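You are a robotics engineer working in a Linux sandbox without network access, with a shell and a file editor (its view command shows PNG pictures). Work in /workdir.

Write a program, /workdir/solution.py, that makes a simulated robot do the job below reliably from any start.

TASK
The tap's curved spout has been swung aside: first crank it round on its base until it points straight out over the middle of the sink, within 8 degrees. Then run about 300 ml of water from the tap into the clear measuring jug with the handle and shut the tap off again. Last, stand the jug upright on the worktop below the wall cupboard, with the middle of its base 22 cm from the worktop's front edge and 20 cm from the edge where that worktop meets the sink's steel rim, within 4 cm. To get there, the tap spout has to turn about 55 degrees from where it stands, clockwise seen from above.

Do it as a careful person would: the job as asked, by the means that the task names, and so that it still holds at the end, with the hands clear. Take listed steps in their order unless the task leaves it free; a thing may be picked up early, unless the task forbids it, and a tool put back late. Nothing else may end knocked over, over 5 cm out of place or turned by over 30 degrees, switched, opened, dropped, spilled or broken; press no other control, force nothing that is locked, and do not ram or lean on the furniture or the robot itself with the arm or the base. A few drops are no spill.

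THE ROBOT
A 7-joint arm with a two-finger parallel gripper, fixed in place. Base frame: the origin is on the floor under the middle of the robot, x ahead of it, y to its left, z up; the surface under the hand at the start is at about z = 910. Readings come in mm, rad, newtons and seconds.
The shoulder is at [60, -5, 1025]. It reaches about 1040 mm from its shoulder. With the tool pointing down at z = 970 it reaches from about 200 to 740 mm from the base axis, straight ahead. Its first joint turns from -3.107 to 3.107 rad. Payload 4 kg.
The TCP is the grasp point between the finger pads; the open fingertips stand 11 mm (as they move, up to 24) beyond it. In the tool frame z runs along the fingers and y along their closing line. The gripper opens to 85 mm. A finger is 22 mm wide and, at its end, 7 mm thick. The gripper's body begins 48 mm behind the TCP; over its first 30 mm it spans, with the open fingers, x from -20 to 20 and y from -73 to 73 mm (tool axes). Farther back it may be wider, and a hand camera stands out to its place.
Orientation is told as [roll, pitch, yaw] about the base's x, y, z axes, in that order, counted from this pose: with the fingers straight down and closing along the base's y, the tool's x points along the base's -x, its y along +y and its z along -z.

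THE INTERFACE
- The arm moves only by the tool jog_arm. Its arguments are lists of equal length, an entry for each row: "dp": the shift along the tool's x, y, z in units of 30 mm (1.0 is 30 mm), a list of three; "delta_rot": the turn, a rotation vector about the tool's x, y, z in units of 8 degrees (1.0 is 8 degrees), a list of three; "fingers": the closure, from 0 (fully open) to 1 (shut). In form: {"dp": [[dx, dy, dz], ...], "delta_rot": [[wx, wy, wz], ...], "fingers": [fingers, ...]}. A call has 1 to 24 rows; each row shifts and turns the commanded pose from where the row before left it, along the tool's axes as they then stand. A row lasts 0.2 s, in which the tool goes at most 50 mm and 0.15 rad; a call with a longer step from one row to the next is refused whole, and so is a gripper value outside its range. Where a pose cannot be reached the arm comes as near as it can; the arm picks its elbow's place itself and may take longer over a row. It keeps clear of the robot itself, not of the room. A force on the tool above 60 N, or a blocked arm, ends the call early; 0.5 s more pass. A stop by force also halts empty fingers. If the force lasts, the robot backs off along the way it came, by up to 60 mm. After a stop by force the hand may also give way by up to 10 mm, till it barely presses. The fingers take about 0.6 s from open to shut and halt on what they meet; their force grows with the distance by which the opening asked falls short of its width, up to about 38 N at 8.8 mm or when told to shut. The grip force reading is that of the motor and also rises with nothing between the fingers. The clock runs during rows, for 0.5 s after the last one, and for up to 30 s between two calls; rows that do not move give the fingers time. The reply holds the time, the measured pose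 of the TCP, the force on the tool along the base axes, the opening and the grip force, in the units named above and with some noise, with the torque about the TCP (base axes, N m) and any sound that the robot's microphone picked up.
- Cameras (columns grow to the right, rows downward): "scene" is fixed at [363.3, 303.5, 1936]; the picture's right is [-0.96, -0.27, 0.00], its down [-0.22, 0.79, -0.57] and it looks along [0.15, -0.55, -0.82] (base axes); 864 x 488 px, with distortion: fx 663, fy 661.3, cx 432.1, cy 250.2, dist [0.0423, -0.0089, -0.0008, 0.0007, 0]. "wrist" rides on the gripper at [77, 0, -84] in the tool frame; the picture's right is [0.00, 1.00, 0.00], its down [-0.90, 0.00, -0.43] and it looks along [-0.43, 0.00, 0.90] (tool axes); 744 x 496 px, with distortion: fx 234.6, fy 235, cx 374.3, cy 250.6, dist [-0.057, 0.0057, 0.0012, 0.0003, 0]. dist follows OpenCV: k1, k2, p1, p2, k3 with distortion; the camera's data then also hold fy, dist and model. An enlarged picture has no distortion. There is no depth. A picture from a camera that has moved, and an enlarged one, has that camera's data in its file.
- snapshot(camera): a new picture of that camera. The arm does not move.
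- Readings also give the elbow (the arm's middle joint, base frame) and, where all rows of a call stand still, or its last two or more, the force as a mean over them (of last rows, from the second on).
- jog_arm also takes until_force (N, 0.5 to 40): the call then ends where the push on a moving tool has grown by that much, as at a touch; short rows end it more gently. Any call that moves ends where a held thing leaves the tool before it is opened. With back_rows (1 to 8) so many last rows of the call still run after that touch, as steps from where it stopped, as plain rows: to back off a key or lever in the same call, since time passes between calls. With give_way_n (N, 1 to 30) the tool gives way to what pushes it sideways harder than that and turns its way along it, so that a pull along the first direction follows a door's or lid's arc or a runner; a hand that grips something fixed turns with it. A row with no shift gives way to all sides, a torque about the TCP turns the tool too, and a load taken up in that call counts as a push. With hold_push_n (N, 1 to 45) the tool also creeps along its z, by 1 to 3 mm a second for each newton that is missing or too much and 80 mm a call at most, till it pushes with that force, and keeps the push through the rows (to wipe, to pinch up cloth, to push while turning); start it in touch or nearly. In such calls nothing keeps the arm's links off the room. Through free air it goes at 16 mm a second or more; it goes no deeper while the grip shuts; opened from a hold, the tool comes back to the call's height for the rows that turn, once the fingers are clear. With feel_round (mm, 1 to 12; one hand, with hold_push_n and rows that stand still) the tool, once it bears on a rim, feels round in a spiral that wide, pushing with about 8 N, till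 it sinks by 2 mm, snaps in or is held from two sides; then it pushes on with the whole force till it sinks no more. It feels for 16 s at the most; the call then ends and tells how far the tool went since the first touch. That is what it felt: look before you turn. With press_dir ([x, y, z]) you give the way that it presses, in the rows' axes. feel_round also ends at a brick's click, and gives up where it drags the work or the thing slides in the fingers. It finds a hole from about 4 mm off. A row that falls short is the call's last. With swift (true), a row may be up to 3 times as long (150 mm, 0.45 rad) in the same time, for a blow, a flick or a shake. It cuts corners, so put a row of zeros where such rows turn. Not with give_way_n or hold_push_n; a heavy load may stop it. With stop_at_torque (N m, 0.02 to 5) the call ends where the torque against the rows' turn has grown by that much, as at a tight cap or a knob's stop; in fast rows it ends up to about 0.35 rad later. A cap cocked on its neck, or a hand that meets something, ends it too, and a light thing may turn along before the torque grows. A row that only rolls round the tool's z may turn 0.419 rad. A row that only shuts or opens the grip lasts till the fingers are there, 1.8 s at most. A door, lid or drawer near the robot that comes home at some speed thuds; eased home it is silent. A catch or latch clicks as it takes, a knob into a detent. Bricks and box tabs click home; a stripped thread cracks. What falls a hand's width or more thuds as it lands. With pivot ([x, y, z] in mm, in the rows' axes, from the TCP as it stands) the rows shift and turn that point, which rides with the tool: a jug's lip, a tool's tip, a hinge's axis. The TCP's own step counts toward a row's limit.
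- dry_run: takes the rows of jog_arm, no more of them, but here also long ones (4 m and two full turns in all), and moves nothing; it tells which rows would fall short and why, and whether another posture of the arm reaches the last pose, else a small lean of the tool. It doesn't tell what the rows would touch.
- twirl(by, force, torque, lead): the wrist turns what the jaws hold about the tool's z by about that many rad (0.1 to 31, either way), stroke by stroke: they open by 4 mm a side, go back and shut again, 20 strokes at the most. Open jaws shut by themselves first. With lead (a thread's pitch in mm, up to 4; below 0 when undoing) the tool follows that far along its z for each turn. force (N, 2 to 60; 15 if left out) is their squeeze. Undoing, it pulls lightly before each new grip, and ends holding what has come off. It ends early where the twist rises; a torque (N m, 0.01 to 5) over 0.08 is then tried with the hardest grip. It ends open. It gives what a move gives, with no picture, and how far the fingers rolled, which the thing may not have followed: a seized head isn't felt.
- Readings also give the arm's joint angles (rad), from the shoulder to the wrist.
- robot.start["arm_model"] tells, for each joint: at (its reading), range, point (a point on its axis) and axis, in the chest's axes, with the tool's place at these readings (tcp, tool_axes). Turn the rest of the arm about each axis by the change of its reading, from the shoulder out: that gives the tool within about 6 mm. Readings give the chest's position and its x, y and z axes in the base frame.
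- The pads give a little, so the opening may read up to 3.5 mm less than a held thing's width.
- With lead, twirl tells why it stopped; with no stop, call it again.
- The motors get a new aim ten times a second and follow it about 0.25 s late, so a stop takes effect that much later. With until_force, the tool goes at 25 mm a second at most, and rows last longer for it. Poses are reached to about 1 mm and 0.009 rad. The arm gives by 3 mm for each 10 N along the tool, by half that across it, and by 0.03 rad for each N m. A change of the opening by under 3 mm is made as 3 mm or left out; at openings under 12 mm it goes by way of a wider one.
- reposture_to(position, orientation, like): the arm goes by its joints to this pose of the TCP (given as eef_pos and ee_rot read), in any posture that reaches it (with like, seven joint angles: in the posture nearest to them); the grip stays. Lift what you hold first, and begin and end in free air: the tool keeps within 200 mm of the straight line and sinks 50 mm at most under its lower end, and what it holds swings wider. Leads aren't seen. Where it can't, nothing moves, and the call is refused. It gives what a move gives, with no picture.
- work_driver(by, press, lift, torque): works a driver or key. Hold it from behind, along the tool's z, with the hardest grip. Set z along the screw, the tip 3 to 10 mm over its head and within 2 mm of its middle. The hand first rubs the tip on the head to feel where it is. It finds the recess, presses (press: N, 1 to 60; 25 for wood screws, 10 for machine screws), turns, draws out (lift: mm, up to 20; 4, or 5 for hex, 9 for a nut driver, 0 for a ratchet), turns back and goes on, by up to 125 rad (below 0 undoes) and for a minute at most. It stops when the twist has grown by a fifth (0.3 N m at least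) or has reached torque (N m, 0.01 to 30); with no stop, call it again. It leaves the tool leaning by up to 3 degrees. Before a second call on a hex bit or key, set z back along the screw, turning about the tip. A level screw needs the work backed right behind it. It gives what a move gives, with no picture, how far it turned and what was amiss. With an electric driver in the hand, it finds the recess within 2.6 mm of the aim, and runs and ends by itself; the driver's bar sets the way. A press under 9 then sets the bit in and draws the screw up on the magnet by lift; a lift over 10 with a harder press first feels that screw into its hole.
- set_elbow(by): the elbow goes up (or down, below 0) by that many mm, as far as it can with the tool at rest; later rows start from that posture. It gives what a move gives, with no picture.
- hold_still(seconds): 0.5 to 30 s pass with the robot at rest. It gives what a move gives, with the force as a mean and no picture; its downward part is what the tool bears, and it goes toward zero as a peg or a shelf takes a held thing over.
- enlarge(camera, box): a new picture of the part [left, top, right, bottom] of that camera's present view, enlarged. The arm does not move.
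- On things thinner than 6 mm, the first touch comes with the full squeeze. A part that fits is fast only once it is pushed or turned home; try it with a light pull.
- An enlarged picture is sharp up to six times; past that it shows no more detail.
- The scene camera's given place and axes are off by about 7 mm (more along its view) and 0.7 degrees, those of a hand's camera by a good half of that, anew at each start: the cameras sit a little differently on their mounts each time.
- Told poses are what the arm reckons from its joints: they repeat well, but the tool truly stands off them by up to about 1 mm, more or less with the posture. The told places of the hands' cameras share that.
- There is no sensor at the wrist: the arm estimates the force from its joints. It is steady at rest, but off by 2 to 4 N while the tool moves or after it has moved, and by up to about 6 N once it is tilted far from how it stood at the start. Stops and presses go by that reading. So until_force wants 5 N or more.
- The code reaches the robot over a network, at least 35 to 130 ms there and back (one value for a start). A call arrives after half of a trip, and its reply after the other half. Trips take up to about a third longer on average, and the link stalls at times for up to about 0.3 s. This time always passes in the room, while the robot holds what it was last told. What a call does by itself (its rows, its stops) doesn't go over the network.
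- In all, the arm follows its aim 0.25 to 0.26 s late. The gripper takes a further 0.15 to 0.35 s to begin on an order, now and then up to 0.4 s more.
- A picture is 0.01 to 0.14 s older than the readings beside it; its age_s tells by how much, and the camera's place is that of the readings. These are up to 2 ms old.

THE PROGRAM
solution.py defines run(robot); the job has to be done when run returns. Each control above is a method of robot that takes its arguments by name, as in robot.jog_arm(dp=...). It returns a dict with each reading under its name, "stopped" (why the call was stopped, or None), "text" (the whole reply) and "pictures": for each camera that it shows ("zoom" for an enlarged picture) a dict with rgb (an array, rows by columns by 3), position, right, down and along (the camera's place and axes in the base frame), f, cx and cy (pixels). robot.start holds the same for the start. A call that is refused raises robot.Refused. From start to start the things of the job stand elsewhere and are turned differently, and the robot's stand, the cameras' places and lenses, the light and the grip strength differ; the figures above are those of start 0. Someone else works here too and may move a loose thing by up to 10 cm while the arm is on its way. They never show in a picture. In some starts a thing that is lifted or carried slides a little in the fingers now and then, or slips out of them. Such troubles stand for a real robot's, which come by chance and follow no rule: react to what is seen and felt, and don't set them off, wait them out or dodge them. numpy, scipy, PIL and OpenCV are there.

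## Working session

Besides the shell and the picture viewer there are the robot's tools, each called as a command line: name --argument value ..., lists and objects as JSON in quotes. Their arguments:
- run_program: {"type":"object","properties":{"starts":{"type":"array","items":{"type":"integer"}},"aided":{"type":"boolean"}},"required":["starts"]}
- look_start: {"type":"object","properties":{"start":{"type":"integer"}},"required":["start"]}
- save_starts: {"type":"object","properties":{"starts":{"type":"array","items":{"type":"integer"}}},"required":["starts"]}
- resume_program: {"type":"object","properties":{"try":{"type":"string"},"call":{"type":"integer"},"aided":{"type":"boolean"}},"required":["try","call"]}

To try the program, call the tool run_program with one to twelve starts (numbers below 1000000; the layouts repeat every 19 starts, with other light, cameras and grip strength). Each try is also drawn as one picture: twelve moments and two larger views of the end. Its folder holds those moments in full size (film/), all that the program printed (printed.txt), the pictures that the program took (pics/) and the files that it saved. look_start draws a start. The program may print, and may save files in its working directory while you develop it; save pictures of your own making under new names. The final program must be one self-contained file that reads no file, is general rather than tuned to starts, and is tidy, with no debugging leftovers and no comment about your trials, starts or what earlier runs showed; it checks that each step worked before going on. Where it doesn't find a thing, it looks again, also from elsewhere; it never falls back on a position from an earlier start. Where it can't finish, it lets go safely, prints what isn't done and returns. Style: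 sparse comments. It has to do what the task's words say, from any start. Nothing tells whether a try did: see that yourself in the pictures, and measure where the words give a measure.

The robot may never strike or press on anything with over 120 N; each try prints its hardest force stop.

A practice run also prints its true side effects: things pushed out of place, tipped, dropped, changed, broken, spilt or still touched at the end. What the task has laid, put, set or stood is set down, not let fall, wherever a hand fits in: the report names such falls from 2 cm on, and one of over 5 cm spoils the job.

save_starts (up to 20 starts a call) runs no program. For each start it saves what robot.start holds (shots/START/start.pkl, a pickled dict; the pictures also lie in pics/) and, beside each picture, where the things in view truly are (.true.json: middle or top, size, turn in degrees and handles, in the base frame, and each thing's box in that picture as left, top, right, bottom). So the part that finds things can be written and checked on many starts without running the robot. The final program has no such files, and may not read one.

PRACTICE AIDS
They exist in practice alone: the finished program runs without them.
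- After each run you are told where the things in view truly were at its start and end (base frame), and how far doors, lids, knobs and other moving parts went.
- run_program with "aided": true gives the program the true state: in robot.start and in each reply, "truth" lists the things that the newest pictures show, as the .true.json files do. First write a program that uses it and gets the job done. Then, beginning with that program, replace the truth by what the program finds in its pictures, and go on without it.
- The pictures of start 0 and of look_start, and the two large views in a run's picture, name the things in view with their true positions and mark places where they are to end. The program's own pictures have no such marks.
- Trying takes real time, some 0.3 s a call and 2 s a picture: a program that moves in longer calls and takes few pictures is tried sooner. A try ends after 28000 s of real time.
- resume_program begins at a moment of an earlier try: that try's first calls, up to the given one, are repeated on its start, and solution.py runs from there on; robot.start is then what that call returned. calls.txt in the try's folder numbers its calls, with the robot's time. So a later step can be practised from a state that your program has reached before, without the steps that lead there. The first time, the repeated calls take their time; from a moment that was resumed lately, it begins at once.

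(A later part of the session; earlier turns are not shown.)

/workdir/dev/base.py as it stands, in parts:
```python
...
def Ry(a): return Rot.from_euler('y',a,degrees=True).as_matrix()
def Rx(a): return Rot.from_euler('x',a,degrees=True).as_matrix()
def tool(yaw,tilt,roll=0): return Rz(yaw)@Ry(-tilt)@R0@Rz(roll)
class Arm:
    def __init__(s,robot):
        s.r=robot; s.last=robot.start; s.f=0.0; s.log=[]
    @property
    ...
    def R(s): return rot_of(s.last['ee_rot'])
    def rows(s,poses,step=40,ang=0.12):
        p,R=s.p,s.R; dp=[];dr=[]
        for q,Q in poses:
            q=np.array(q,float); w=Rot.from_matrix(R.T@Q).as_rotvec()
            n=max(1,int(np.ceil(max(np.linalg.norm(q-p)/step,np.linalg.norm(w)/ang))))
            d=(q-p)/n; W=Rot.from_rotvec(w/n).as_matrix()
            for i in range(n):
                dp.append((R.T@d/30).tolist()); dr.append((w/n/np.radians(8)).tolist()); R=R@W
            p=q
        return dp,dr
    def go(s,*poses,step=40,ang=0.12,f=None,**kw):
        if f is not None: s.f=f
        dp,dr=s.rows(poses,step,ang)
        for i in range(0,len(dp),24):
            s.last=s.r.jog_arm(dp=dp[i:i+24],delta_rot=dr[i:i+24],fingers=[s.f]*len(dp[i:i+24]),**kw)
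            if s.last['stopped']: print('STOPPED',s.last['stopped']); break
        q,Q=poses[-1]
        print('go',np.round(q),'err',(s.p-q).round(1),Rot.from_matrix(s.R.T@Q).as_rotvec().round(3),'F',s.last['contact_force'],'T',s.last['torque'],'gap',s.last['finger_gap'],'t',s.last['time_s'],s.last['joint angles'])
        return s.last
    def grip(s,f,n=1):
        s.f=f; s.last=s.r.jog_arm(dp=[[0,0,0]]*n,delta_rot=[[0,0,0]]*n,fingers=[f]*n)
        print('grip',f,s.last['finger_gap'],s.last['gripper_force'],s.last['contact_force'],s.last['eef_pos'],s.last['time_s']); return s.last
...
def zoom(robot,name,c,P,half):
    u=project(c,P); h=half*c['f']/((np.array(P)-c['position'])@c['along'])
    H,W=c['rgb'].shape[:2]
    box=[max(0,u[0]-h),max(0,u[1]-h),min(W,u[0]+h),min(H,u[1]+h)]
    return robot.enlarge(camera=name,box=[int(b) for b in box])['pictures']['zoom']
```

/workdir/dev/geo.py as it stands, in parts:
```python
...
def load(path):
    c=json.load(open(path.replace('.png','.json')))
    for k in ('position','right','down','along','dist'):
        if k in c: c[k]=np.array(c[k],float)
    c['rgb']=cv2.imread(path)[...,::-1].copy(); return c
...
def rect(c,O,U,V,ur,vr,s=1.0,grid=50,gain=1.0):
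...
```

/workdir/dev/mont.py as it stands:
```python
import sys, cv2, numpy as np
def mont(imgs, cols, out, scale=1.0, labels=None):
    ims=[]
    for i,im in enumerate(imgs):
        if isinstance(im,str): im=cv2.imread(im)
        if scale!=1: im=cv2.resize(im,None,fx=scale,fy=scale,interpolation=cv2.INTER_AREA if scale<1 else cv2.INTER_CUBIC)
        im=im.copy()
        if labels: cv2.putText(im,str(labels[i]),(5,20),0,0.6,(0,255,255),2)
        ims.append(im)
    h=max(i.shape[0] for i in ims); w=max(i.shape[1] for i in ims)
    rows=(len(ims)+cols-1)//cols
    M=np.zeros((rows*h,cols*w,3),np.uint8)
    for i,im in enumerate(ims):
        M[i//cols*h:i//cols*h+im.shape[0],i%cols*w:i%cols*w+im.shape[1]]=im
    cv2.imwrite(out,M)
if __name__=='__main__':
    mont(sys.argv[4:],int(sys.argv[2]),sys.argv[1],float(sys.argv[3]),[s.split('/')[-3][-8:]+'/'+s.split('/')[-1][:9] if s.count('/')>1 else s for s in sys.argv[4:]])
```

View /workdir/view/a.png

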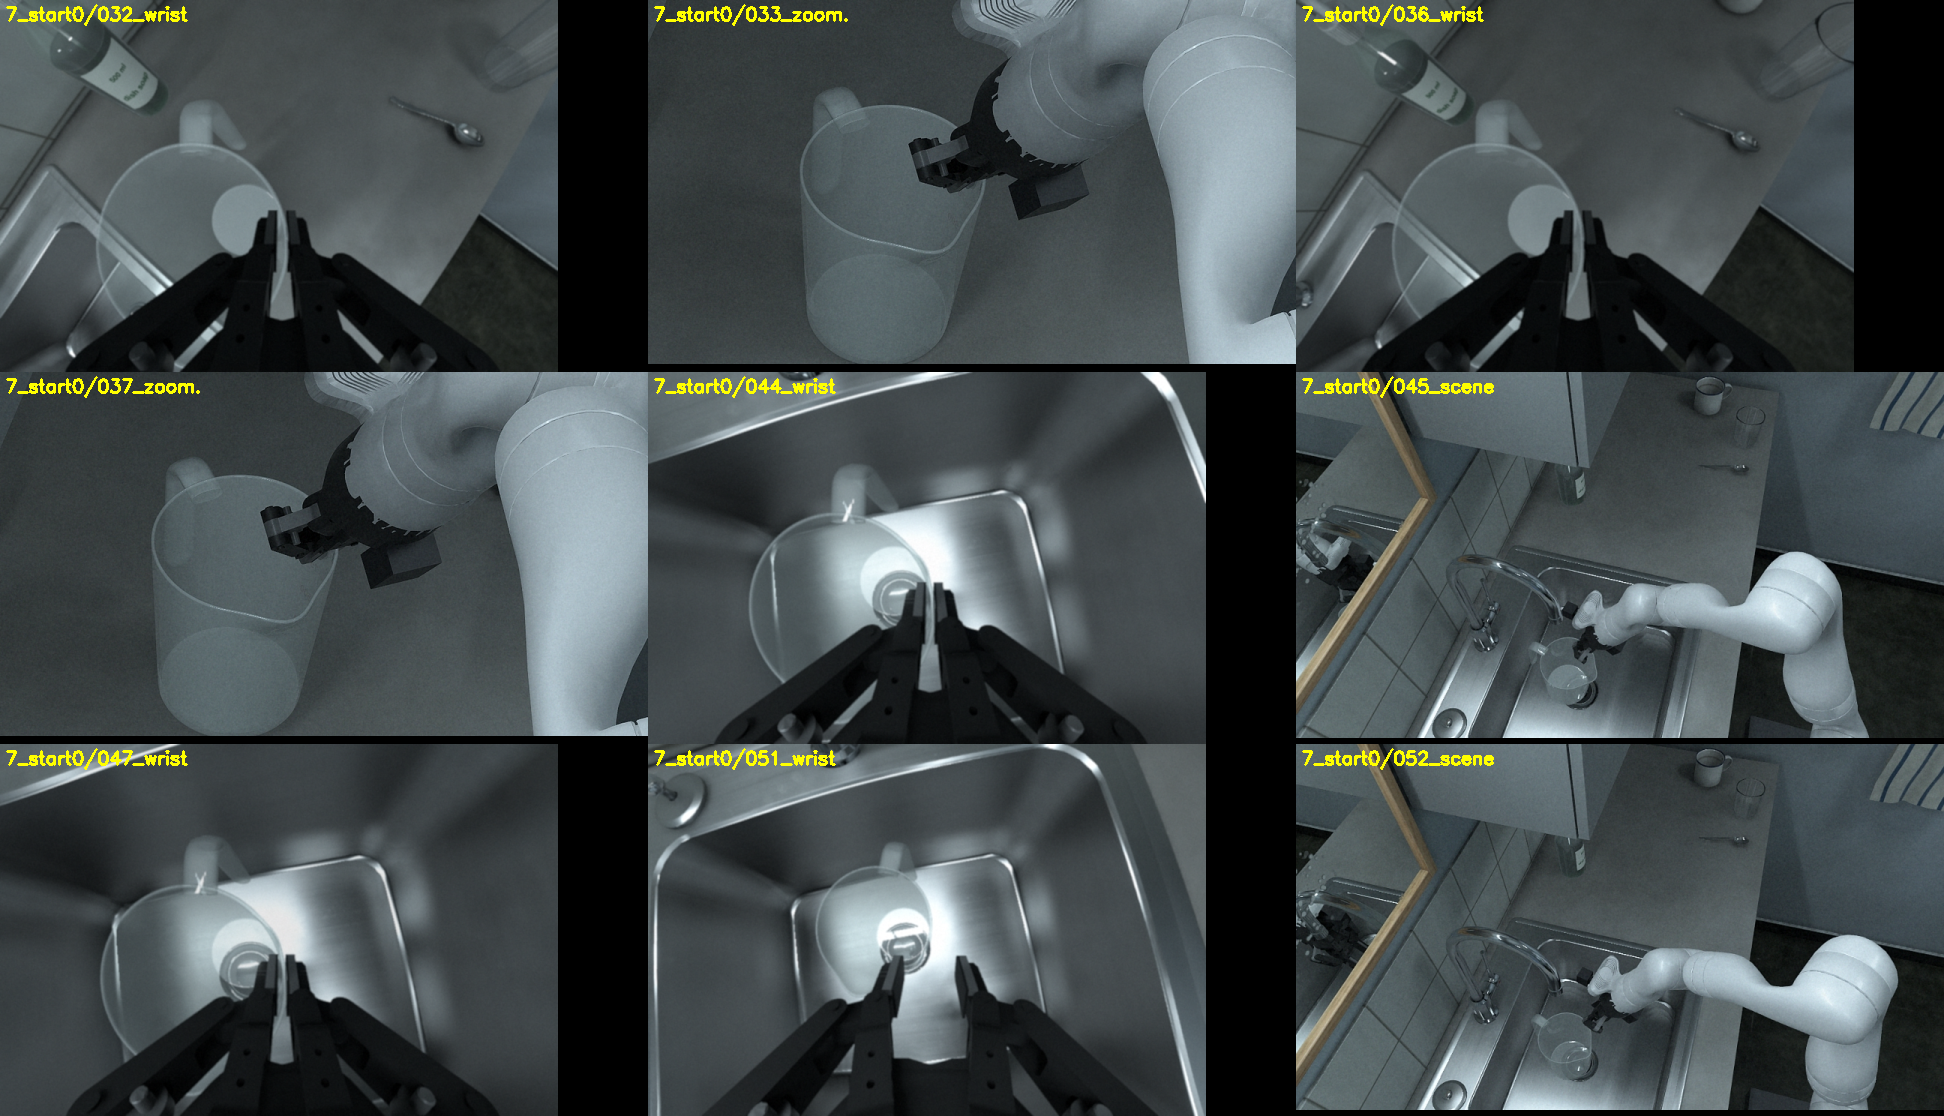

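```bash
cd /workdir/dev; tail -2 ../runs/007_start0/calls.txt; cat > t4.py <<'E'
def run(robot):
    A=Arm(robot); A.f=0.55; O=np.array([778,-80,0.])
    def T(y,t): return tool(y,t,180)
    def snap(*zs):
        r=robot.snapshot(camera='wrist'); j=[t for t in r.get('truth',[]) if 'jug' in t['name'] or 'lever' in t['name']]; print(j)
        for P,h in zs: zoom(robot,'wrist',r['pictures']['wrist'],P,h)
        return j
    S=robot.snapshot(camera='scene')['pictures']['scene']
    def L(a,back=0):
        W=Ry(-a); R=W@T(20,50); piv=O+[0,0,962]
        return piv+W@[0,-65,88]-back*R[:,2],R
    A.go((O+[-290,-90,1020],T(0,40)),(O+[-170,-130,1060],T(20,50)))
    A.go(L(0,60)); snap()
    A.go(L(0),step=5,until_force=8); snap()
    A.grip(1)
    for a in (2,4,6,8,10,12):
        r=A.go(L(a),step=2); print([l for l in r['text'].split('\n') if 'sound' in l or 'hear' in l], set(r.keys())-set(robot.start.keys()))
        r=robot.snapshot(camera='scene'); print(r['time_s'],[t for t in r.get('truth',[]) if 'jug' in t['name'] or 'lever' in t['name']])
    zoom(robot,'scene',S,O+[-190,0,900],200)
    r=robot.hold_still(seconds=2); print(r['text'])
    A.go(*[L(a) for a in (8,4,0,-1)],step=5)
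    snap()
    A.grip(0.55)
    A.go(L(0,80))
    A.go((O+[-170,-130,1060],T(20,50)),(O+[-330,-60,1000],T(0,45)))
    snap((O+[-180,0,800],110))
    A.go((O+[-350,0,900],T(0,50)))
    snap((O+[-180,0,800],110))
    A.go((O+[-290,0,980],T(0,25)))
    snap((O+[-180,0,800],110))
E
cat base.py kin.py t4.py > ../solution.py
```

```text
41 54.6 s snapshot
42 54.7 s snapshot
```

resume_program --try "007_start0" --call 42 --aided true

```text
start 0: the program crashed; ended at 65 s after 9 calls; force stops 0; side effects: unit sink tap lever is still touched; picture: runs/008_start0/film.png
truly, at the start (base frame, mm): tap spout middle [733.0, -144.0, 1182.0], turned to 55.0 degrees (shut 0.0, open 60.0); measuring jug middle [492.0, -425.0, 982.0], turned -53.0 degrees; right sink unit worktop top [538.0, -752.0, 910.0], turned -90.0 degrees
truly, at the end (base frame, mm): tap spout middle [700.0, -79.0, 1182.0], turned to -0.6 degrees (shut 0.0, open 60.0); measuring jug middle [609.0, -85.0, 812.0], turned -12.0 degrees; right sink unit worktop top [538.0, -752.0, 910.0], turned -90.0 degrees; tap lever middle [777.0, -140.0, 982.0], turned to 2.3 degrees (shut 0.0, open 40.0); plug middle [772.0, 110.0, 926.0], turned -90.0 degrees; soap pump bottle middle [728.0, -540.0, 991.0], turned 90.0 degrees
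truly, parts that move: tap spout turns from 0 (shut) to 60 (open) degrees: 55 at the start, -0.6 to 55 on the way, -0.6 at the end; tap lever turns from 0 (shut) to 40 (open) degrees: -0 at the start, -0 to 2.3 on the way, 2.3 at the end
go [ 608. -210. 1060.] err [0.9 0.  0.2] [-0.007  0.004  0.005] F [0.0, 0.9, 0.2] T [-0.17, -0.09, -0.16] gap 38.0 t 57.2 [-0.564, 0.403, 0.237, 1.682, -1.131, 0.979, 1.763]
go [ 735. -161. 1089.] err [ 0.1 -1.1  0.4] [ 0.003  0.002 -0.002] F [1.3, 0.1, 3.2] T [-0.34, 0.42, 0.09] gap 38.0 t 58.6 [-0.337, 0.538, 0.262, 1.363, -1.058, 0.902, 1.417]
[{'name': 'measuring jug', 'centre': [609.0, -85.0, 812.0], 'size': [173.0, 120.0, 145.0], 'yaw': -12.0, 'tilt': 0, 'foot_top_z': [740.0, 885.0], 'handles': [[687.0, -102.0, 820.0]]}, {'name': 'tap lever', 'centre': [778.0, -140.0, 982.0], 'handles': [[778.0, -145.0, 1048.0]], 'moves': 'turns', 'axis': [0.0, -1.0, 0.0], 'pivot': [778.0, -126.0, 962.0], 'now': -0.0, 'shut_open': [0.0, 40.0]}]
go [ 778. -145. 1050.] err [0.2 0.8 0.3] [ 0.003 -0.003 -0.002] F [-0.6, 0.3, 1.3] T [-0.29, -0.1, -0.11] gap 38.0 t 61.9 [-0.3, 0.641, 0.23, 1.312, -1.096, 0.819, 1.426]
[{'name': 'measuring jug', 'centre': [609.0, -85.0, 812.0], 'size': [173.0, 120.0, 145.0], 'yaw': -12.0, 'tilt': 0, 'foot_top_z': [740.0, 885.0], 'handles': [[687.0, -102.0, 820.0]]}, {'name': 'tap lever', 'centre': [778.0, -140.0, 982.0], 'handles': [[778.0, -145.0, 1048.0]], 'moves': 'turns', 'axis': [0.0, -1.0, 0.0], 'pivot': [778.0, -126.0, 962.0], 'now': -0.0, 'shut_open': [0.0, 40.0]}]
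grip 1 12.5 37.4 [0.6, -1.4, 0.6] [777.9, -144.7, 1050.2] 63.4
go [ 775. -145. 1050.] err [ 0.1  0.4 -0.1] [-0.008 -0.002 -0.011] F [4.0, -1.6, 2.5] T [0.81, 0.61, 0.18] gap 12.5 t 64.4 [-0.33, 0.632, 0.195, 1.353, -1.15, 0.798, 1.499]
[] {"joints allow a turn about the tool's z of"}
Traceback (most recent call last):
  File "solution.py", line 93, in run
    r=robot.snapshot(camera='scene'); print(r['time_s'],[t for t in r.get('truth',[]) if 'jug' in t['name'] or 'lever' in t['name']])
                                            ~^^^^^^^^^^
KeyError: 'time_s'
```

```bash
cd /workdir/dev; sed -i "s/print(r\['time_s'\],\[t for t in r.get('truth',\[\]) if 'jug' in t\['name'\] or 'lever' in t\['name'\]\])/print([{k:v for k,v in t.items() if k not in('handles','size','axis','pivot','moves','shut_open')} for t in r.get('truth',[]) if 'jug' in t['name'] or 'lever' in t['name']])/" t4.py; cat base.py kin.py t4.py > ../solution.py
```

```text
(no output)
```

resume_program --try "007_start0" --call 42 --aided true

```text
start 0: the program ran to its end; ended at 87 s after 34 calls; force stops 0; side effects: none; picture: runs/009_start0/film.png
truly, at the start (base frame, mm): tap spout middle [733.0, -144.0, 1182.0], turned to 55.0 degrees (shut 0.0, open 60.0); measuring jug middle [492.0, -425.0, 982.0], turned -53.0 degrees; right sink unit worktop top [538.0, -752.0, 910.0], turned -90.0 degrees
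truly, at the end (base frame, mm): tap spout middle [700.0, -79.0, 1182.0], turned to -0.6 degrees (shut 0.0, open 60.0); measuring jug middle [609.0, -85.0, 812.0], turned -12.0 degrees; right sink unit worktop top [538.0, -752.0, 910.0], turned -90.0 degrees; tap lever middle [777.0, -140.0, 982.0], turned to 2.2 degrees (shut 0.0, open 40.0); plug middle [772.0, 110.0, 926.0], turned -90.0 degrees
truly, parts that move: tap spout turns from 0 (shut) to 60 (open) degrees: 55 at the start, -0.6 to 55 on the way, -0.6 at the end; tap lever turns from 0 (shut) to 40 (open) degrees: -0 at the start, -0 to 12.2 on the way, 2.2 at the end
45. 1050.] err [-4.8  0.2  0.1] [ 0.001  0.007 -0.007] F [-8.1, -0.4, 6.0] T [0.62, 0.95, 0.23] gap 12.5 t 74.7 [-0.297, 0.641, 0.236, 1.29, -1.047, 0.84, 1.368]
[{'name': 'measuring jug', 'centre': [609.0, -85.0, 812.0], 'size': [173.0, 120.0, 145.0], 'yaw': -12.0, 'tilt': 0, 'foot_top_z': [740.0, 885.0], 'handles': [[687.0, -102.0, 820.0]]}, {'name': 'tap lever', 'centre': [777.0, -140.0, 982.0], 'handles': [[775.0, -145.0, 1047.0]], 'moves': 'turns', 'axis': [0.0, -1.0, 0.0], 'pivot': [778.0, -126.0, 962.0], 'now': 2.2, 'shut_open': [0.0, 40.0]}]
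grip 0.55 38.5 0.1 [1.5, 1.6, 2.3] [774.6, -144.7, 1050.0] 76.8
go [ 720. -166. 1101.] err [ 5.4  0.2 -2.5] [ 0.003 -0.    -0.008] F [1.9, 0.5, 1.3] T [-0.36, 0.23, -0.15] gap 38.5 t 77.8 [-0.368, 0.515, 0.234, 1.368, -1.031, 0.913, 1.4]
go [ 448. -140. 1000.] err [-0.6 -1.9 -0.6] [-0.001 -0.007  0.007] F [0.2, 0.1, 0.4] T [-0.22, -0.18, 0.0] gap 38.5 t 80.3 [-0.529, 0.003, 0.183, 2.382, -1.381, 0.494, 1.908]
[{'name': 'measuring jug', 'centre': [609.0, -85.0, 812.0], 'size': [173.0, 120.0, 145.0], 'yaw': -12.0, 'tilt': 0, 'foot_top_z': [740.0, 885.0], 'handles': [[687.0, -102.0, 820.0]]}, {'name': 'tap lever', 'centre': [777.0, -140.0, 982.0], 'handles': [[775.0, -145.0, 1047.0]], 'moves': 'turns', 'axis': [0.0, -1.0, 0.0], 'pivot': [778.0, -126.0, 962.0], 'now': 2.2, 'shut_open': [0.0, 40.0]}]
go [428. -80. 900.] err [ 11.5 -35.8  57.4] [0.002 0.051 0.003] F [1.0, -0.6, 1.8] T [-0.13, 0.13, 0.09] gap 38.5 t 83.7 [-1.14, 0.127, -0.531, 2.531, -2.033, 0.435, 2.567]
[{'name': 'measuring jug', 'centre': [609.0, -85.0, 812.0], 'size': [173.0, 120.0, 145.0], 'yaw': -12.0, 'tilt': 0, 'foot_top_z': [740.0, 885.0], 'handles': [[687.0, -102.0, 820.0]]}, {'name': 'tap lever', 'centre': [777.0, -140.0, 982.0], 'handles': [[775.0, -145.0, 1047.0]], 'moves': 'turns', 'axis': [0.0, -1.0, 0.0], 'pivot': [778.0, -126.0, 962.0], 'now': 2.2, 'shut_open': [0.0, 40.0]}]
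go [488. -80. 980.] err [ 0.  -0.1  0.4] [ 0.001 -0.002 -0.001] F [0.9, -0.1, 0.7] T [-0.09, -0.13, -0.05] gap 38.5 t 87.1 [-0.515, 0.134, -0.276, 2.058, -0.134, 0.534, 0.349]
[{'name': 'measuring jug', 'centre': [609.0, -85.0, 812.0], 'size': [173.0, 120.0, 145.0], 'yaw': -12.0, 'tilt': 0, 'foot_top_z': [740.0, 885.0], 'handles': [[687.0, -102.0, 820.0]]}, {'name': 'tap lever', 'centre': [777.0, -140.0, 982.0], 'handles': [[775.0, -145.0, 1047.0]], 'moves': 'turns', 'axis': [0.0, -1.0, 0.0], 'pivot': [778.0, -126.0, 962.0], 'now': 2.2, 'shut_open': [0.0, 40.0]}]
```

```bash
cd /workdir; sed -n 6,42p runs/009_start0/printed.txt | cut -c1-260 | grep -v measuring; grep -o "'now': [0-9.-]*" runs/009_start0/printed.txt | tr '\n' ' '; python3 dev/mont.py view/a.png 3 0.75 $(ls runs/009_start0/pics/*.png | tail -n 9)
```

```text
grip 1 12.0 37.3 [1.5, -2.3, 0.6] [776.8, -144.9, 1050.4] 63.4
go [ 775. -145. 1050.] err [-0.5 -0.2  0.7] [-0.006 -0.004 -0.01 ] F [3.8, -2.5, 2.6] T [0.93, 0.72, 0.26] gap 12.5 t 64.2 [-0.33, 0.628, 0.195, 1.358, -1.152, 0.794, 1.503]
[] {"joints allow a turn about the tool's z of"}
go [ 772. -145. 1050.] err [0.4 0.  0.4] [-0.003  0.004  0.001] F [1.6, -1.1, 4.2] T [0.77, 0.46, 0.1] gap 12.7 t 65.3 [-0.346, 0.618, 0.169, 1.396, -1.196, 0.761, 1.581]
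[] {"joints allow a turn about the tool's z of"}
go [ 769. -145. 1050.] err [-0.2  0.2  0.3] [-0.001 -0.002  0.004] F [1.3, -1.4, 3.6] T [0.79, 0.43, 0.26] gap 12.7 t 66.4 [-0.379, 0.606, 0.124, 1.454, -1.278, 0.724, 1.698]
[] {"joints allow a turn about the tool's z of"}
go [ 766. -145. 1049.] err [0.3 0.1 0.4] [-0.     0.004  0.004] F [3.4, -1.5, 5.4] T [0.7, 0.54, 0.29] gap 13.3 t 67.7 [-0.401, 0.599, 0.094, 1.492, -1.34, 0.702, 1.785]
[] {"joints allow a turn about the tool's z of"}
go [ 763. -145. 1049.] err [0.2 0.  0.4] [ 0.002  0.004 -0.003] F [3.3, -1.8, 6.3] T [0.6, 0.59, 0.32] gap 13.3 t 68.8 [-0.428, 0.593, 0.061, 1.536, -1.421, 0.684, 1.885]
[] {"joints allow a turn about the tool's z of"}
go [ 760. -145. 1048.] err [-0.3  0.   0.1] [-0.004 -0.006  0.005] F [1.2, -0.7, 6.5] T [0.6, 0.54, 0.08] gap 13.3 t 69.9 [-0.464, 0.595, 0.024, 1.58, -1.52, 0.688, 2.023]
[] {"joints allow a turn about the tool's z of"}
time_s: 72.7
eef_pos: [758.9, -144.9, 1048.0]
ee_rot: [0.152, 1.072, -2.66]
contact_force: [0.1, -0.6, 7.1]
mean force: [0.13, -0.66, 6.8]
torque: [0.54, 0.57, 0.09]
finger_gap: 13.3
gripper_force: 37.3
joint angles: [-0.464, 0.595, 0.024, 1.581, -1.522, 0.688, 2.025]
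elbow: [269.0, -110.9, 1373.1]
chest position: [-0.1, -0.3, 1024.5]
chest axes: [[1.0, 0.0, 0.0001], [0.0, 1.0, 0.0001], [-0.0001, -0.0001, 1.0]]
go [ 780. -145. 1050.] err [-4.8  0.2  0.1] [ 0.001  0.007 -0.007] F [-8.1, -0.4, 6.0] T [0.62, 0.95, 0.23] gap 12.5 t 74.7 [-0.297, 0.641, 0.236, 1.29, -1.047, 0.84, 1.368]
grip 0.55 38.5 0.1 [1.5, 1.6, 2.3] [774.6, -144.7, 1050.0] 76.8
go [ 720. -166. 1101.] err [ 5.4  0.2 -2.5] [ 0.003 -0.    -0.008] F [1.9, 0.5, 1.3] T [-0.36, 0.23, -0.15] gap 38.5 t 77.8 [-0.368, 0.515, 0.234, 1.368, -1.031, 0.913, 1.4]
go [ 448. -140. 1000.] err [-0.6 -1.9 -0.6] [-0.001 -0.007  0.007] F [0.2, 0.1, 0.4] T [-0.22, -0.18, 0.0] gap 38.5 t 80.3 [-0.529, 0.003, 0.183, 2.382, -1.381, 0.494, 1.908]
'now': -0.0 'now': -0.0 'now': 1.9 'now': 3.2 'now': 5.7 'now': 7.3 'now': 9.5 'now': 11.8 'now': 2.2 'now': 2.2 'now': 2.2 'now': 2.2 
```

View /workdir/view/a.png

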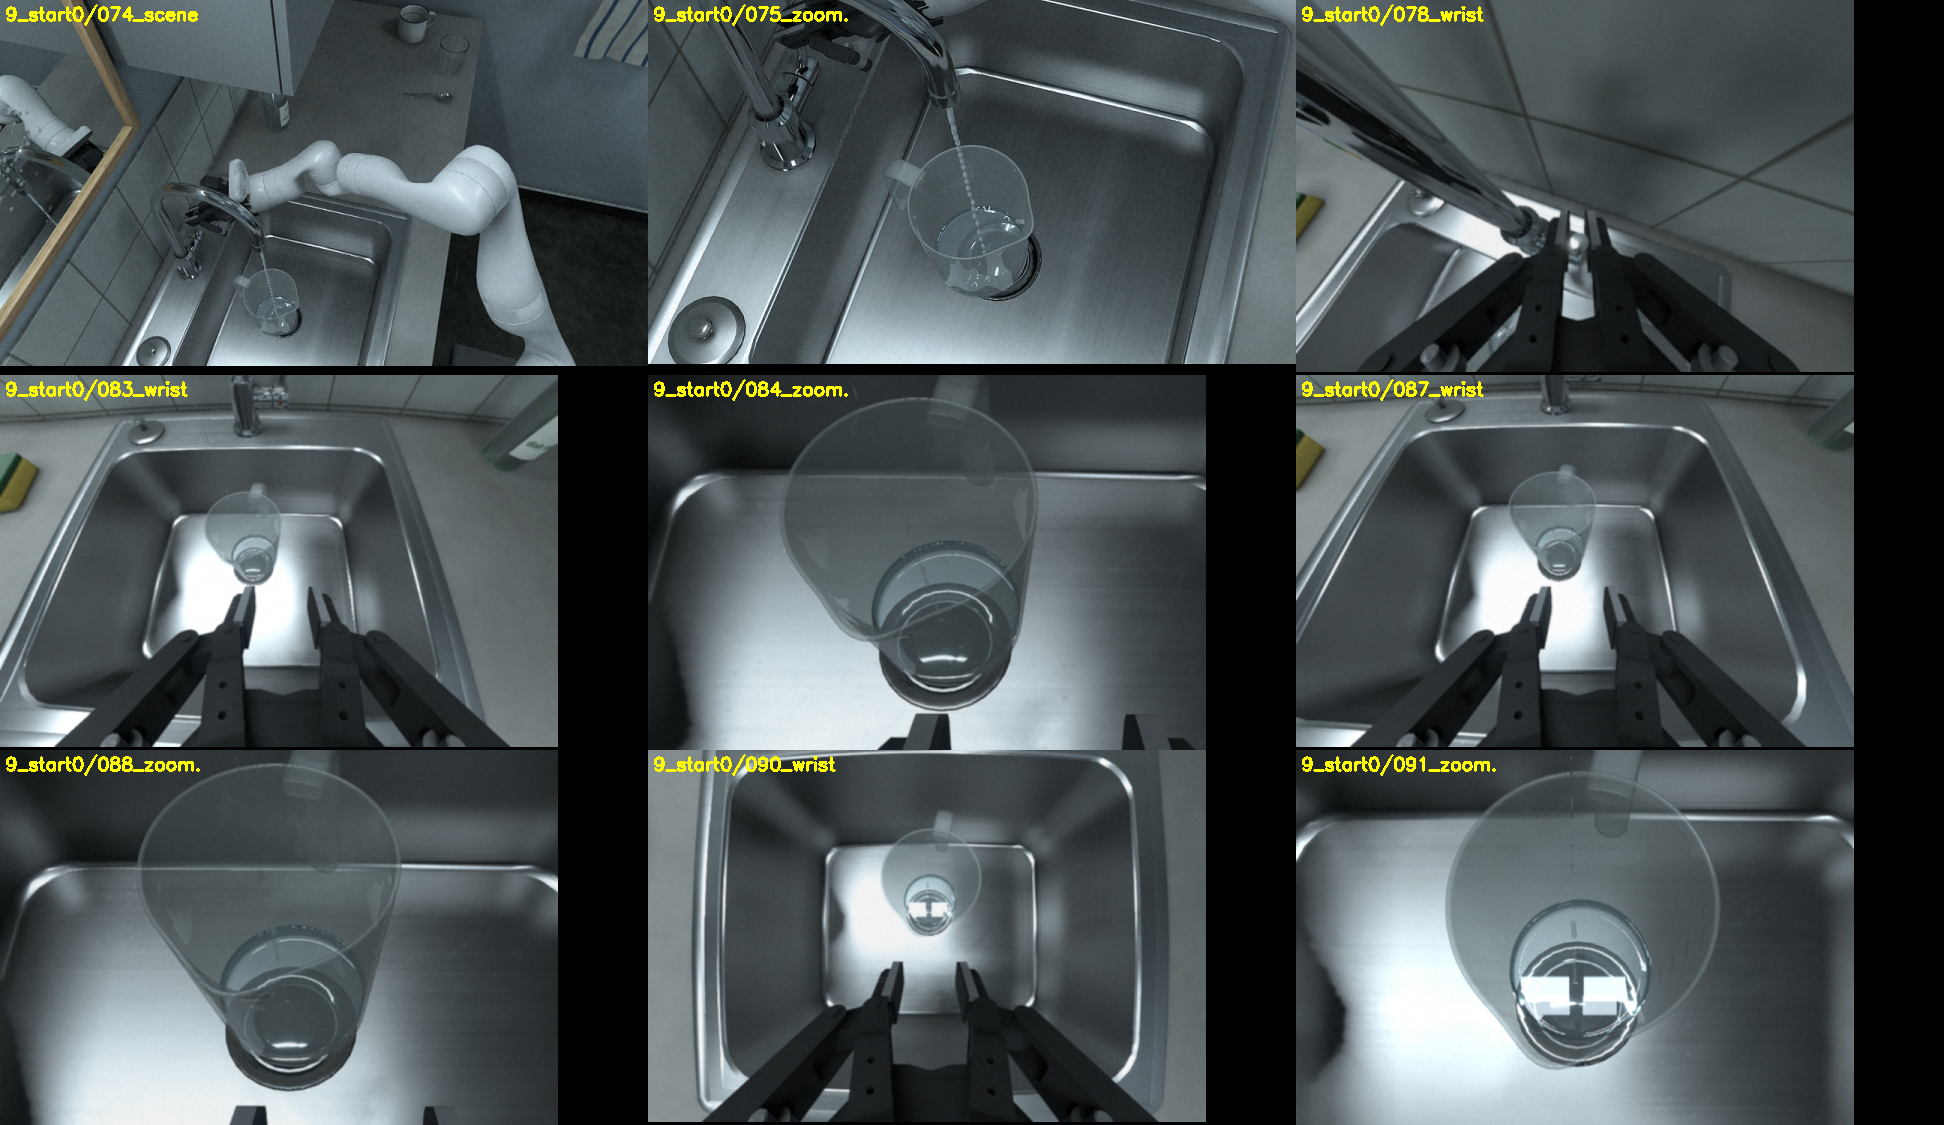

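```bash
cd /workdir/dev; python3 - <<'E'
s=open('base.py').read()
s=s.replace("s.r=robot; s.last=robot.start; s.f=0.0; s.log=[]","s.r=robot; s.last=robot.start; s.f=0.0; s.log=[]; s.cmd=None")
s=s.replace("p,R=s.p,s.R; dp=[];dr=[]","p,R=s.cmd or (s.p,s.R); dp=[];dr=[]")
s=s.replace("        q,Q=poses[-1]\n","        q,Q=poses[-1]; s.cmd=None if s.last['stopped'] or np.linalg.norm(s.p-q)>15 else (np.array(q,float),Q)\n")
open('base.py','w').write(s)
E
cat > t5.py <<'E'
def run(robot):
    A=Arm(robot); A.f=0.55; O=np.array([778,-80,0.])
    A.last=robot.hold_still(seconds=0.5)
    def T(y,t): return tool(y,t,180)
    def snap(*zs):
        r=robot.snapshot(camera='wrist'); print([t['now'] for t in r.get('truth',[]) if 'lever' in t['name']])
        for P,h in zs: zoom(robot,'wrist',r['pictures']['wrist'],P,h)
    def L(a,back=0):
        W=Ry(-a); R=W@Rx(3.5)@T(20,50); piv=O+[0,0,962]
        return piv+W@[0,-65,88]-back*R[:,2],R
    A.go((O+[-290,-90,1020],T(0,40)),(O+[-170,-130,1060],T(20,50)))
    A.go(L(0,60))
    A.go(L(0),step=10)
    A.grip(1)
    A.go(*[L(a) for a in (5,10,15,20)],step=10); snap()
    A.last=robot.hold_still(seconds=2); print(A.last['time_s'])
    A.go(*[L(a) for a in (15,10,5,0)],step=10); snap()
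    for a in (-1,-2,-3,-4,-5):
        A.go(L(a)); snap()
    A.go(L(0))
    A.grip(0.55)
    A.go(L(0,80)); snap()
    J=O+[-180,0,800]
    A.go((O+[-170,-130,1060],T(20,50)),(O+[-330,-60,1000],T(0,45)))
    snap((J,110))
    A.go((O+[-300,-170,960],T(10,45)))
    snap((J,110))
    A.go((O+[-220,-270,950],T(10,45)))
    snap((J,110))
    A.go((O+[-300,-100,1000],T(10,45)),(O+[-250,200,1000],T(-20,45)),(O+[-220,270,950],T(-20,45)))
    snap((J,110))
    A.go((O+[-200,160,950],T(-10,35)),(O+[-200,150,850],T(-10,35)))
    snap((J,110))
E
cat base.py kin.py t5.py > ../solution.py
```

```text
(no output)
```

resume_program --try "007_start0" --call 42 --aided true

```text
start 0: the program ran to its end; ended at 94 s after 39 calls; force stops 0; side effects: none; picture: runs/010_start0/film.png
truly, at the start (base frame, mm): tap spout middle [733.0, -144.0, 1182.0], turned to 55.0 degrees (shut 0.0, open 60.0); measuring jug middle [492.0, -425.0, 982.0], turned -53.0 degrees; right sink unit worktop top [538.0, -752.0, 910.0], turned -90.0 degrees
truly, at the end (base frame, mm): tap spout middle [700.0, -79.0, 1182.0], turned to -0.6 degrees (shut 0.0, open 60.0); measuring jug middle [609.0, -85.0, 812.0], turned -12.0 degrees; right sink unit worktop top [538.0, -752.0, 910.0], turned -90.0 degrees; plug middle [772.0, 110.0, 926.0], turned -90.0 degrees; tap lever middle [778.0, -140.0, 982.0], turned to 0.2 degrees (shut 0.0, open 40.0)
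truly, parts that move: tap spout turns from 0 (shut) to 60 (open) degrees: 55 at the start, -0.6 to 55 on the way, -0.6 at the end; tap lever turns from 0 (shut) to 40 (open) degrees: -0 at the start, -0 to 18.4 on the way, 0.2 at the end
9, -0.15] gap 11.2 t 65.9 [-0.524, 0.634, 0.005, 1.695, -1.822, 0.829, 2.356]
[18.3]
68.6
go [ 778. -145. 1050.] err [-3.2  0.2  0.1] [0.001 0.012 0.007] F [-6.1, -0.9, 0.7] T [-0.64, 0.2, -0.26] gap 11.2 t 70.2 [-0.278, 0.658, 0.311, 1.299, -1.164, 0.906, 1.431]
[2.1]
go [ 780. -145. 1050.] err [-3.   0.1  0.3] [0.004 0.011 0.005] F [-5.7, -1.8, -0.1] T [-0.52, -0.19, -0.17] gap 11.2 t 71.1 [-0.269, 0.665, 0.323, 1.272, -1.14, 0.92, 1.391]
[1.1]
go [ 781. -145. 1050.] err [-3.3  0.2  0.4] [0.005 0.009 0.006] F [-6.3, -0.5, 0.5] T [-0.52, 0.01, -0.35] gap 11.2 t 72.0 [-0.264, 0.67, 0.332, 1.253, -1.122, 0.932, 1.361]
[0.2]
go [ 783. -145. 1050.] err [-4.3  0.3  0.4] [0.01  0.004 0.008] F [-8.7, -0.5, 0.3] T [-0.57, -0.27, -0.31] gap 11.2 t 72.9 [-0.257, 0.675, 0.342, 1.237, -1.105, 0.942, 1.335]
[-0.0]
go [ 784. -145. 1050.] err [-5.7  0.3  0.4] [0.006 0.002 0.016] F [-12.2, 1.6, 0.5] T [-0.99, -0.42, -0.39] gap 11.2 t 73.8 [-0.255, 0.682, 0.347, 1.215, -1.086, 0.963, 1.314]
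[-0.0]
go [ 786. -145. 1050.] err [-7.   0.4  0.5] [0.008 0.002 0.019] F [-16.1, 0.8, 0.9] T [-1.0, -0.2, -0.3] gap 11.2 t 74.7 [-0.248, 0.689, 0.36, 1.19, -1.063, 0.981, 1.283]
[-0.0]
go [ 778. -145. 1050.] err [-0.3  0.   0.3] [-0.001  0.005  0.001] F [2.7, -2.9, 2.6] T [-0.39, 0.52, -0.19] gap 11.2 t 75.6 [-0.288, 0.663, 0.298, 1.292, -1.169, 0.904, 1.431]
grip 0.55 38.5 0.0 [2.2, 2.0, 1.4] [777.8, -143.2, 1050.3] 76.8
go [ 720. -169. 1100.] err [-0.5  1.2  1. ] [-0.    -0.005  0.001] F [0.1, -0.4, 3.3] T [-0.43, 0.25, -0.11] gap 38.5 t 78.0 [-0.353, 0.525, 0.314, 1.372, -1.124, 0.997, 1.438]
[0.2]
go [ 448. -140. 1000.] err [-0.8  1.5  0.4] [-0.003 -0.006  0.005] F [0.2, 0.4, 1.8] T [-0.09, 0.14, -0.11] gap 38.5 t 80.7 [-0.382, -0.007, 0.319, 2.388, -1.37, 0.487, 1.888]
[0.2]
go [ 478. -250.  960.] err [0.3 0.3 0. ] [-0.01  -0.002  0.001] F [-0.4, 0.1, 1.6] T [-0.23, -0.04, 0.03] gap 38.5 t 82.3 [-0.625, 0.38, 0.44, 2.082, -1.311, 0.922, 2.168]
[0.2]
go [ 558. -350.  950.] err [0.2 1.2 0. ] [-0.007  0.003  0.005] F [-0.7, 0.6, 0.8] T [-0.26, -0.19, -0.15] gap 38.5 t 83.9 [-0.667, 0.628, 0.428, 1.672, -1.274, 1.014, 1.979]
[0.2]
go [558. 190. 950.] err [-1.4  0.9  0.8] [-0.002 -0.002  0.006] F [0.6, -0.8, 1.9] T [0.05, 0.07, 0.14] gap 38.5 t 91.3 [0.086, 0.677, -0.981, 1.939, -1.609, -1.253, 0.967]
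[0.2]
go [578.  70. 850.] err [-0.9  0.8  1. ] [-0.005 -0.004  0.004] F [-0.3, 0.0, 2.7] T [-0.05, 0.12, -0.04] gap 38.5 t 93.4 [-0.391, 0.82, -1.014, 2.121, -1.311, -0.913, 1.147]
[0.2]
```

```bash
cd /workdir; head -6 runs/010_start0/printed.txt | cut -c1-260 ; python3 dev/mont.py view/a.png 3 0.8 $(ls runs/010_start0/pics/*zoom.png | tail -n 5) $(ls runs/010_start0/pics/*wrist.png | tail -n 1)
```

```text
go [ 608. -210. 1060.] err [-0.2  0.2  0.7] [-0.006  0.002  0.007] F [0.7, 0.6, 0.3] T [-0.22, -0.15, -0.1] gap 38.0 t 58.2 [-0.565, 0.4, 0.237, 1.688, -1.134, 0.979, 1.768]
go [ 735. -163. 1088.] err [-0.7  0.2  0.6] [-0.003 -0.003  0.002] F [0.8, 0.9, -1.3] T [-0.35, -0.09, -0.11] gap 38.0 t 60.4 [-0.379, 0.557, 0.239, 1.354, -1.1, 0.948, 1.426]
go [ 778. -145. 1050.] err [-0.4  0.9  0.2] [-0.005 -0.003  0.003] F [0.7, 0.9, 1.4] T [-0.29, 0.04, -0.08] gap 38.0 t 62.2 [-0.335, 0.658, 0.213, 1.297, -1.131, 0.867, 1.428]
grip 1 11.2 38.0 [1.0, -2.6, 1.3] [777.7, -145.0, 1050.2] 64.4
go [ 748. -145. 1045.] err [1.9 0.  0.6] [-0.004 -0.01  -0.006] F [7.7, -1.7, -1.1] T [0.24, -0.19, -0.15] gap 11.2 t 65.9 [-0.524, 0.634, 0.005, 1.695, -1.822, 0.829, 2.356]
[18.3]
```

View /workdir/view/a.png

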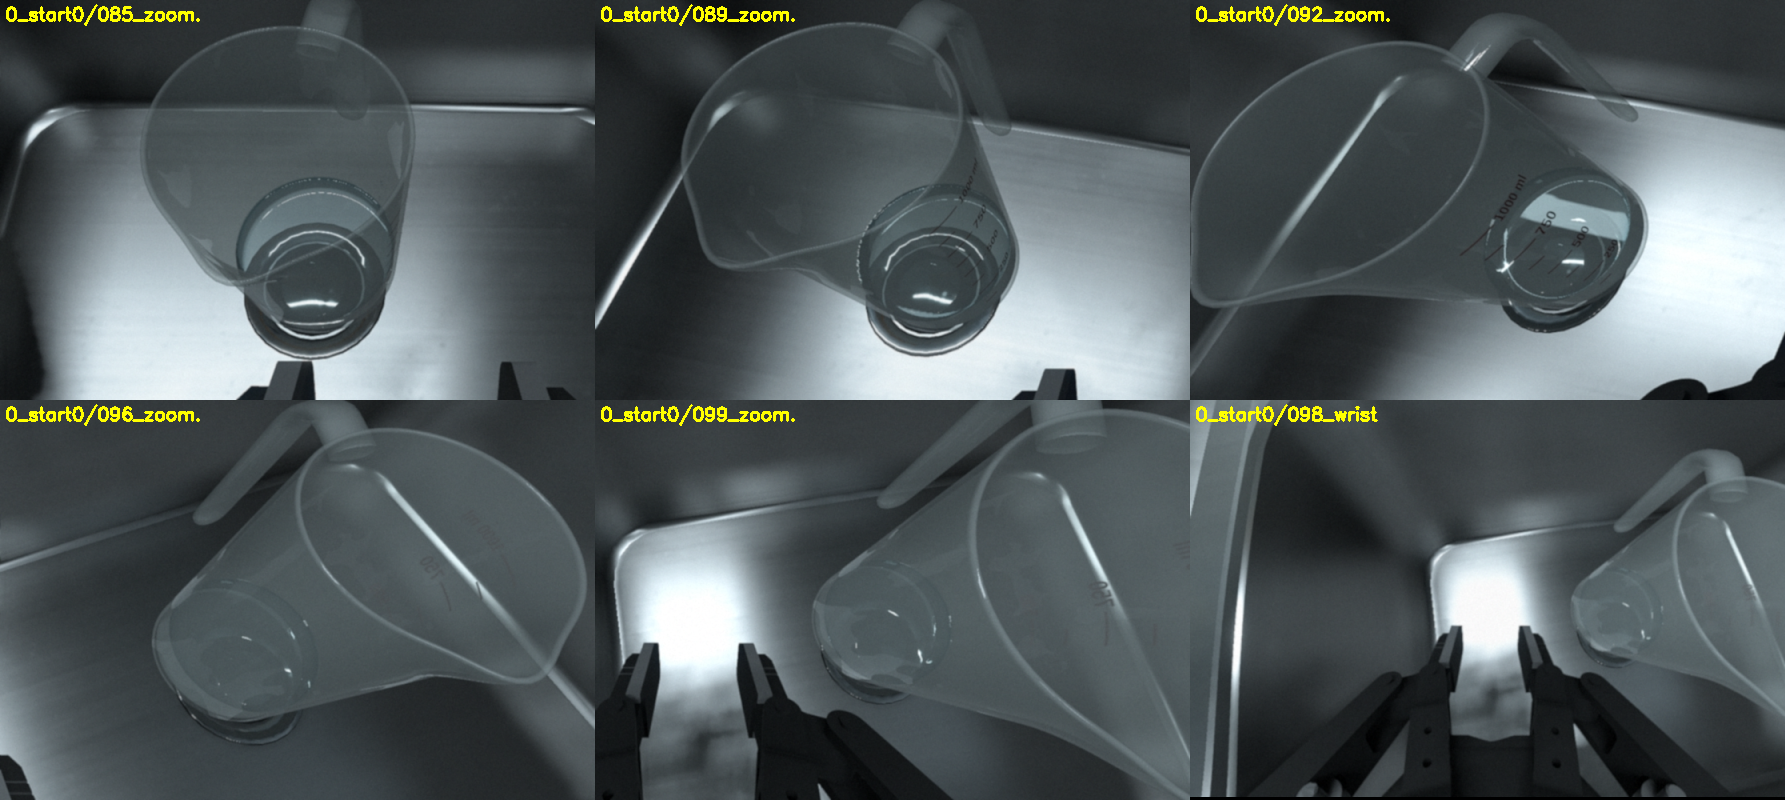

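```bash
cd /workdir/dev; cat > m5.py <<'E'
from geo import *
from mont import mont
d='/workdir/runs/004_start0/pics/'
ims=[rect(load(p),[778+68,-80,0],[0,-1,0],[0,0,-1],(-600,700),(-1300,-880),0.7,gain=1.6) for p in (d+'004_wrist.png',d+'008_wrist.png',d+'026_wrist.png','/workdir/runs/005_start0/pics/018_wrist.png')]
ims+=[rect(load(p),[778,-80,912],[0,-1,0],[-1,0,0],(-320,320),(-100,570),1.4,gain=1.0,grid=20)[:940] for p in ('/workdir/runs/005_start0/pics/003_wrist.png',d+'012_wrist.png')]
a=np.vstack([np.hstack(ims[:2]),np.hstack(ims[2:4])]); b=np.hstack(ims[4:]); w=max(a.shape[1],b.shape[1])
cv2.imwrite('/workdir/view/a.png',np.vstack([np.pad(x,((0,0),(0,w-x.shape[1]),(0,0))) for x in (a,b)]))
E
python3 m5.py
```

```text
(no output)
```

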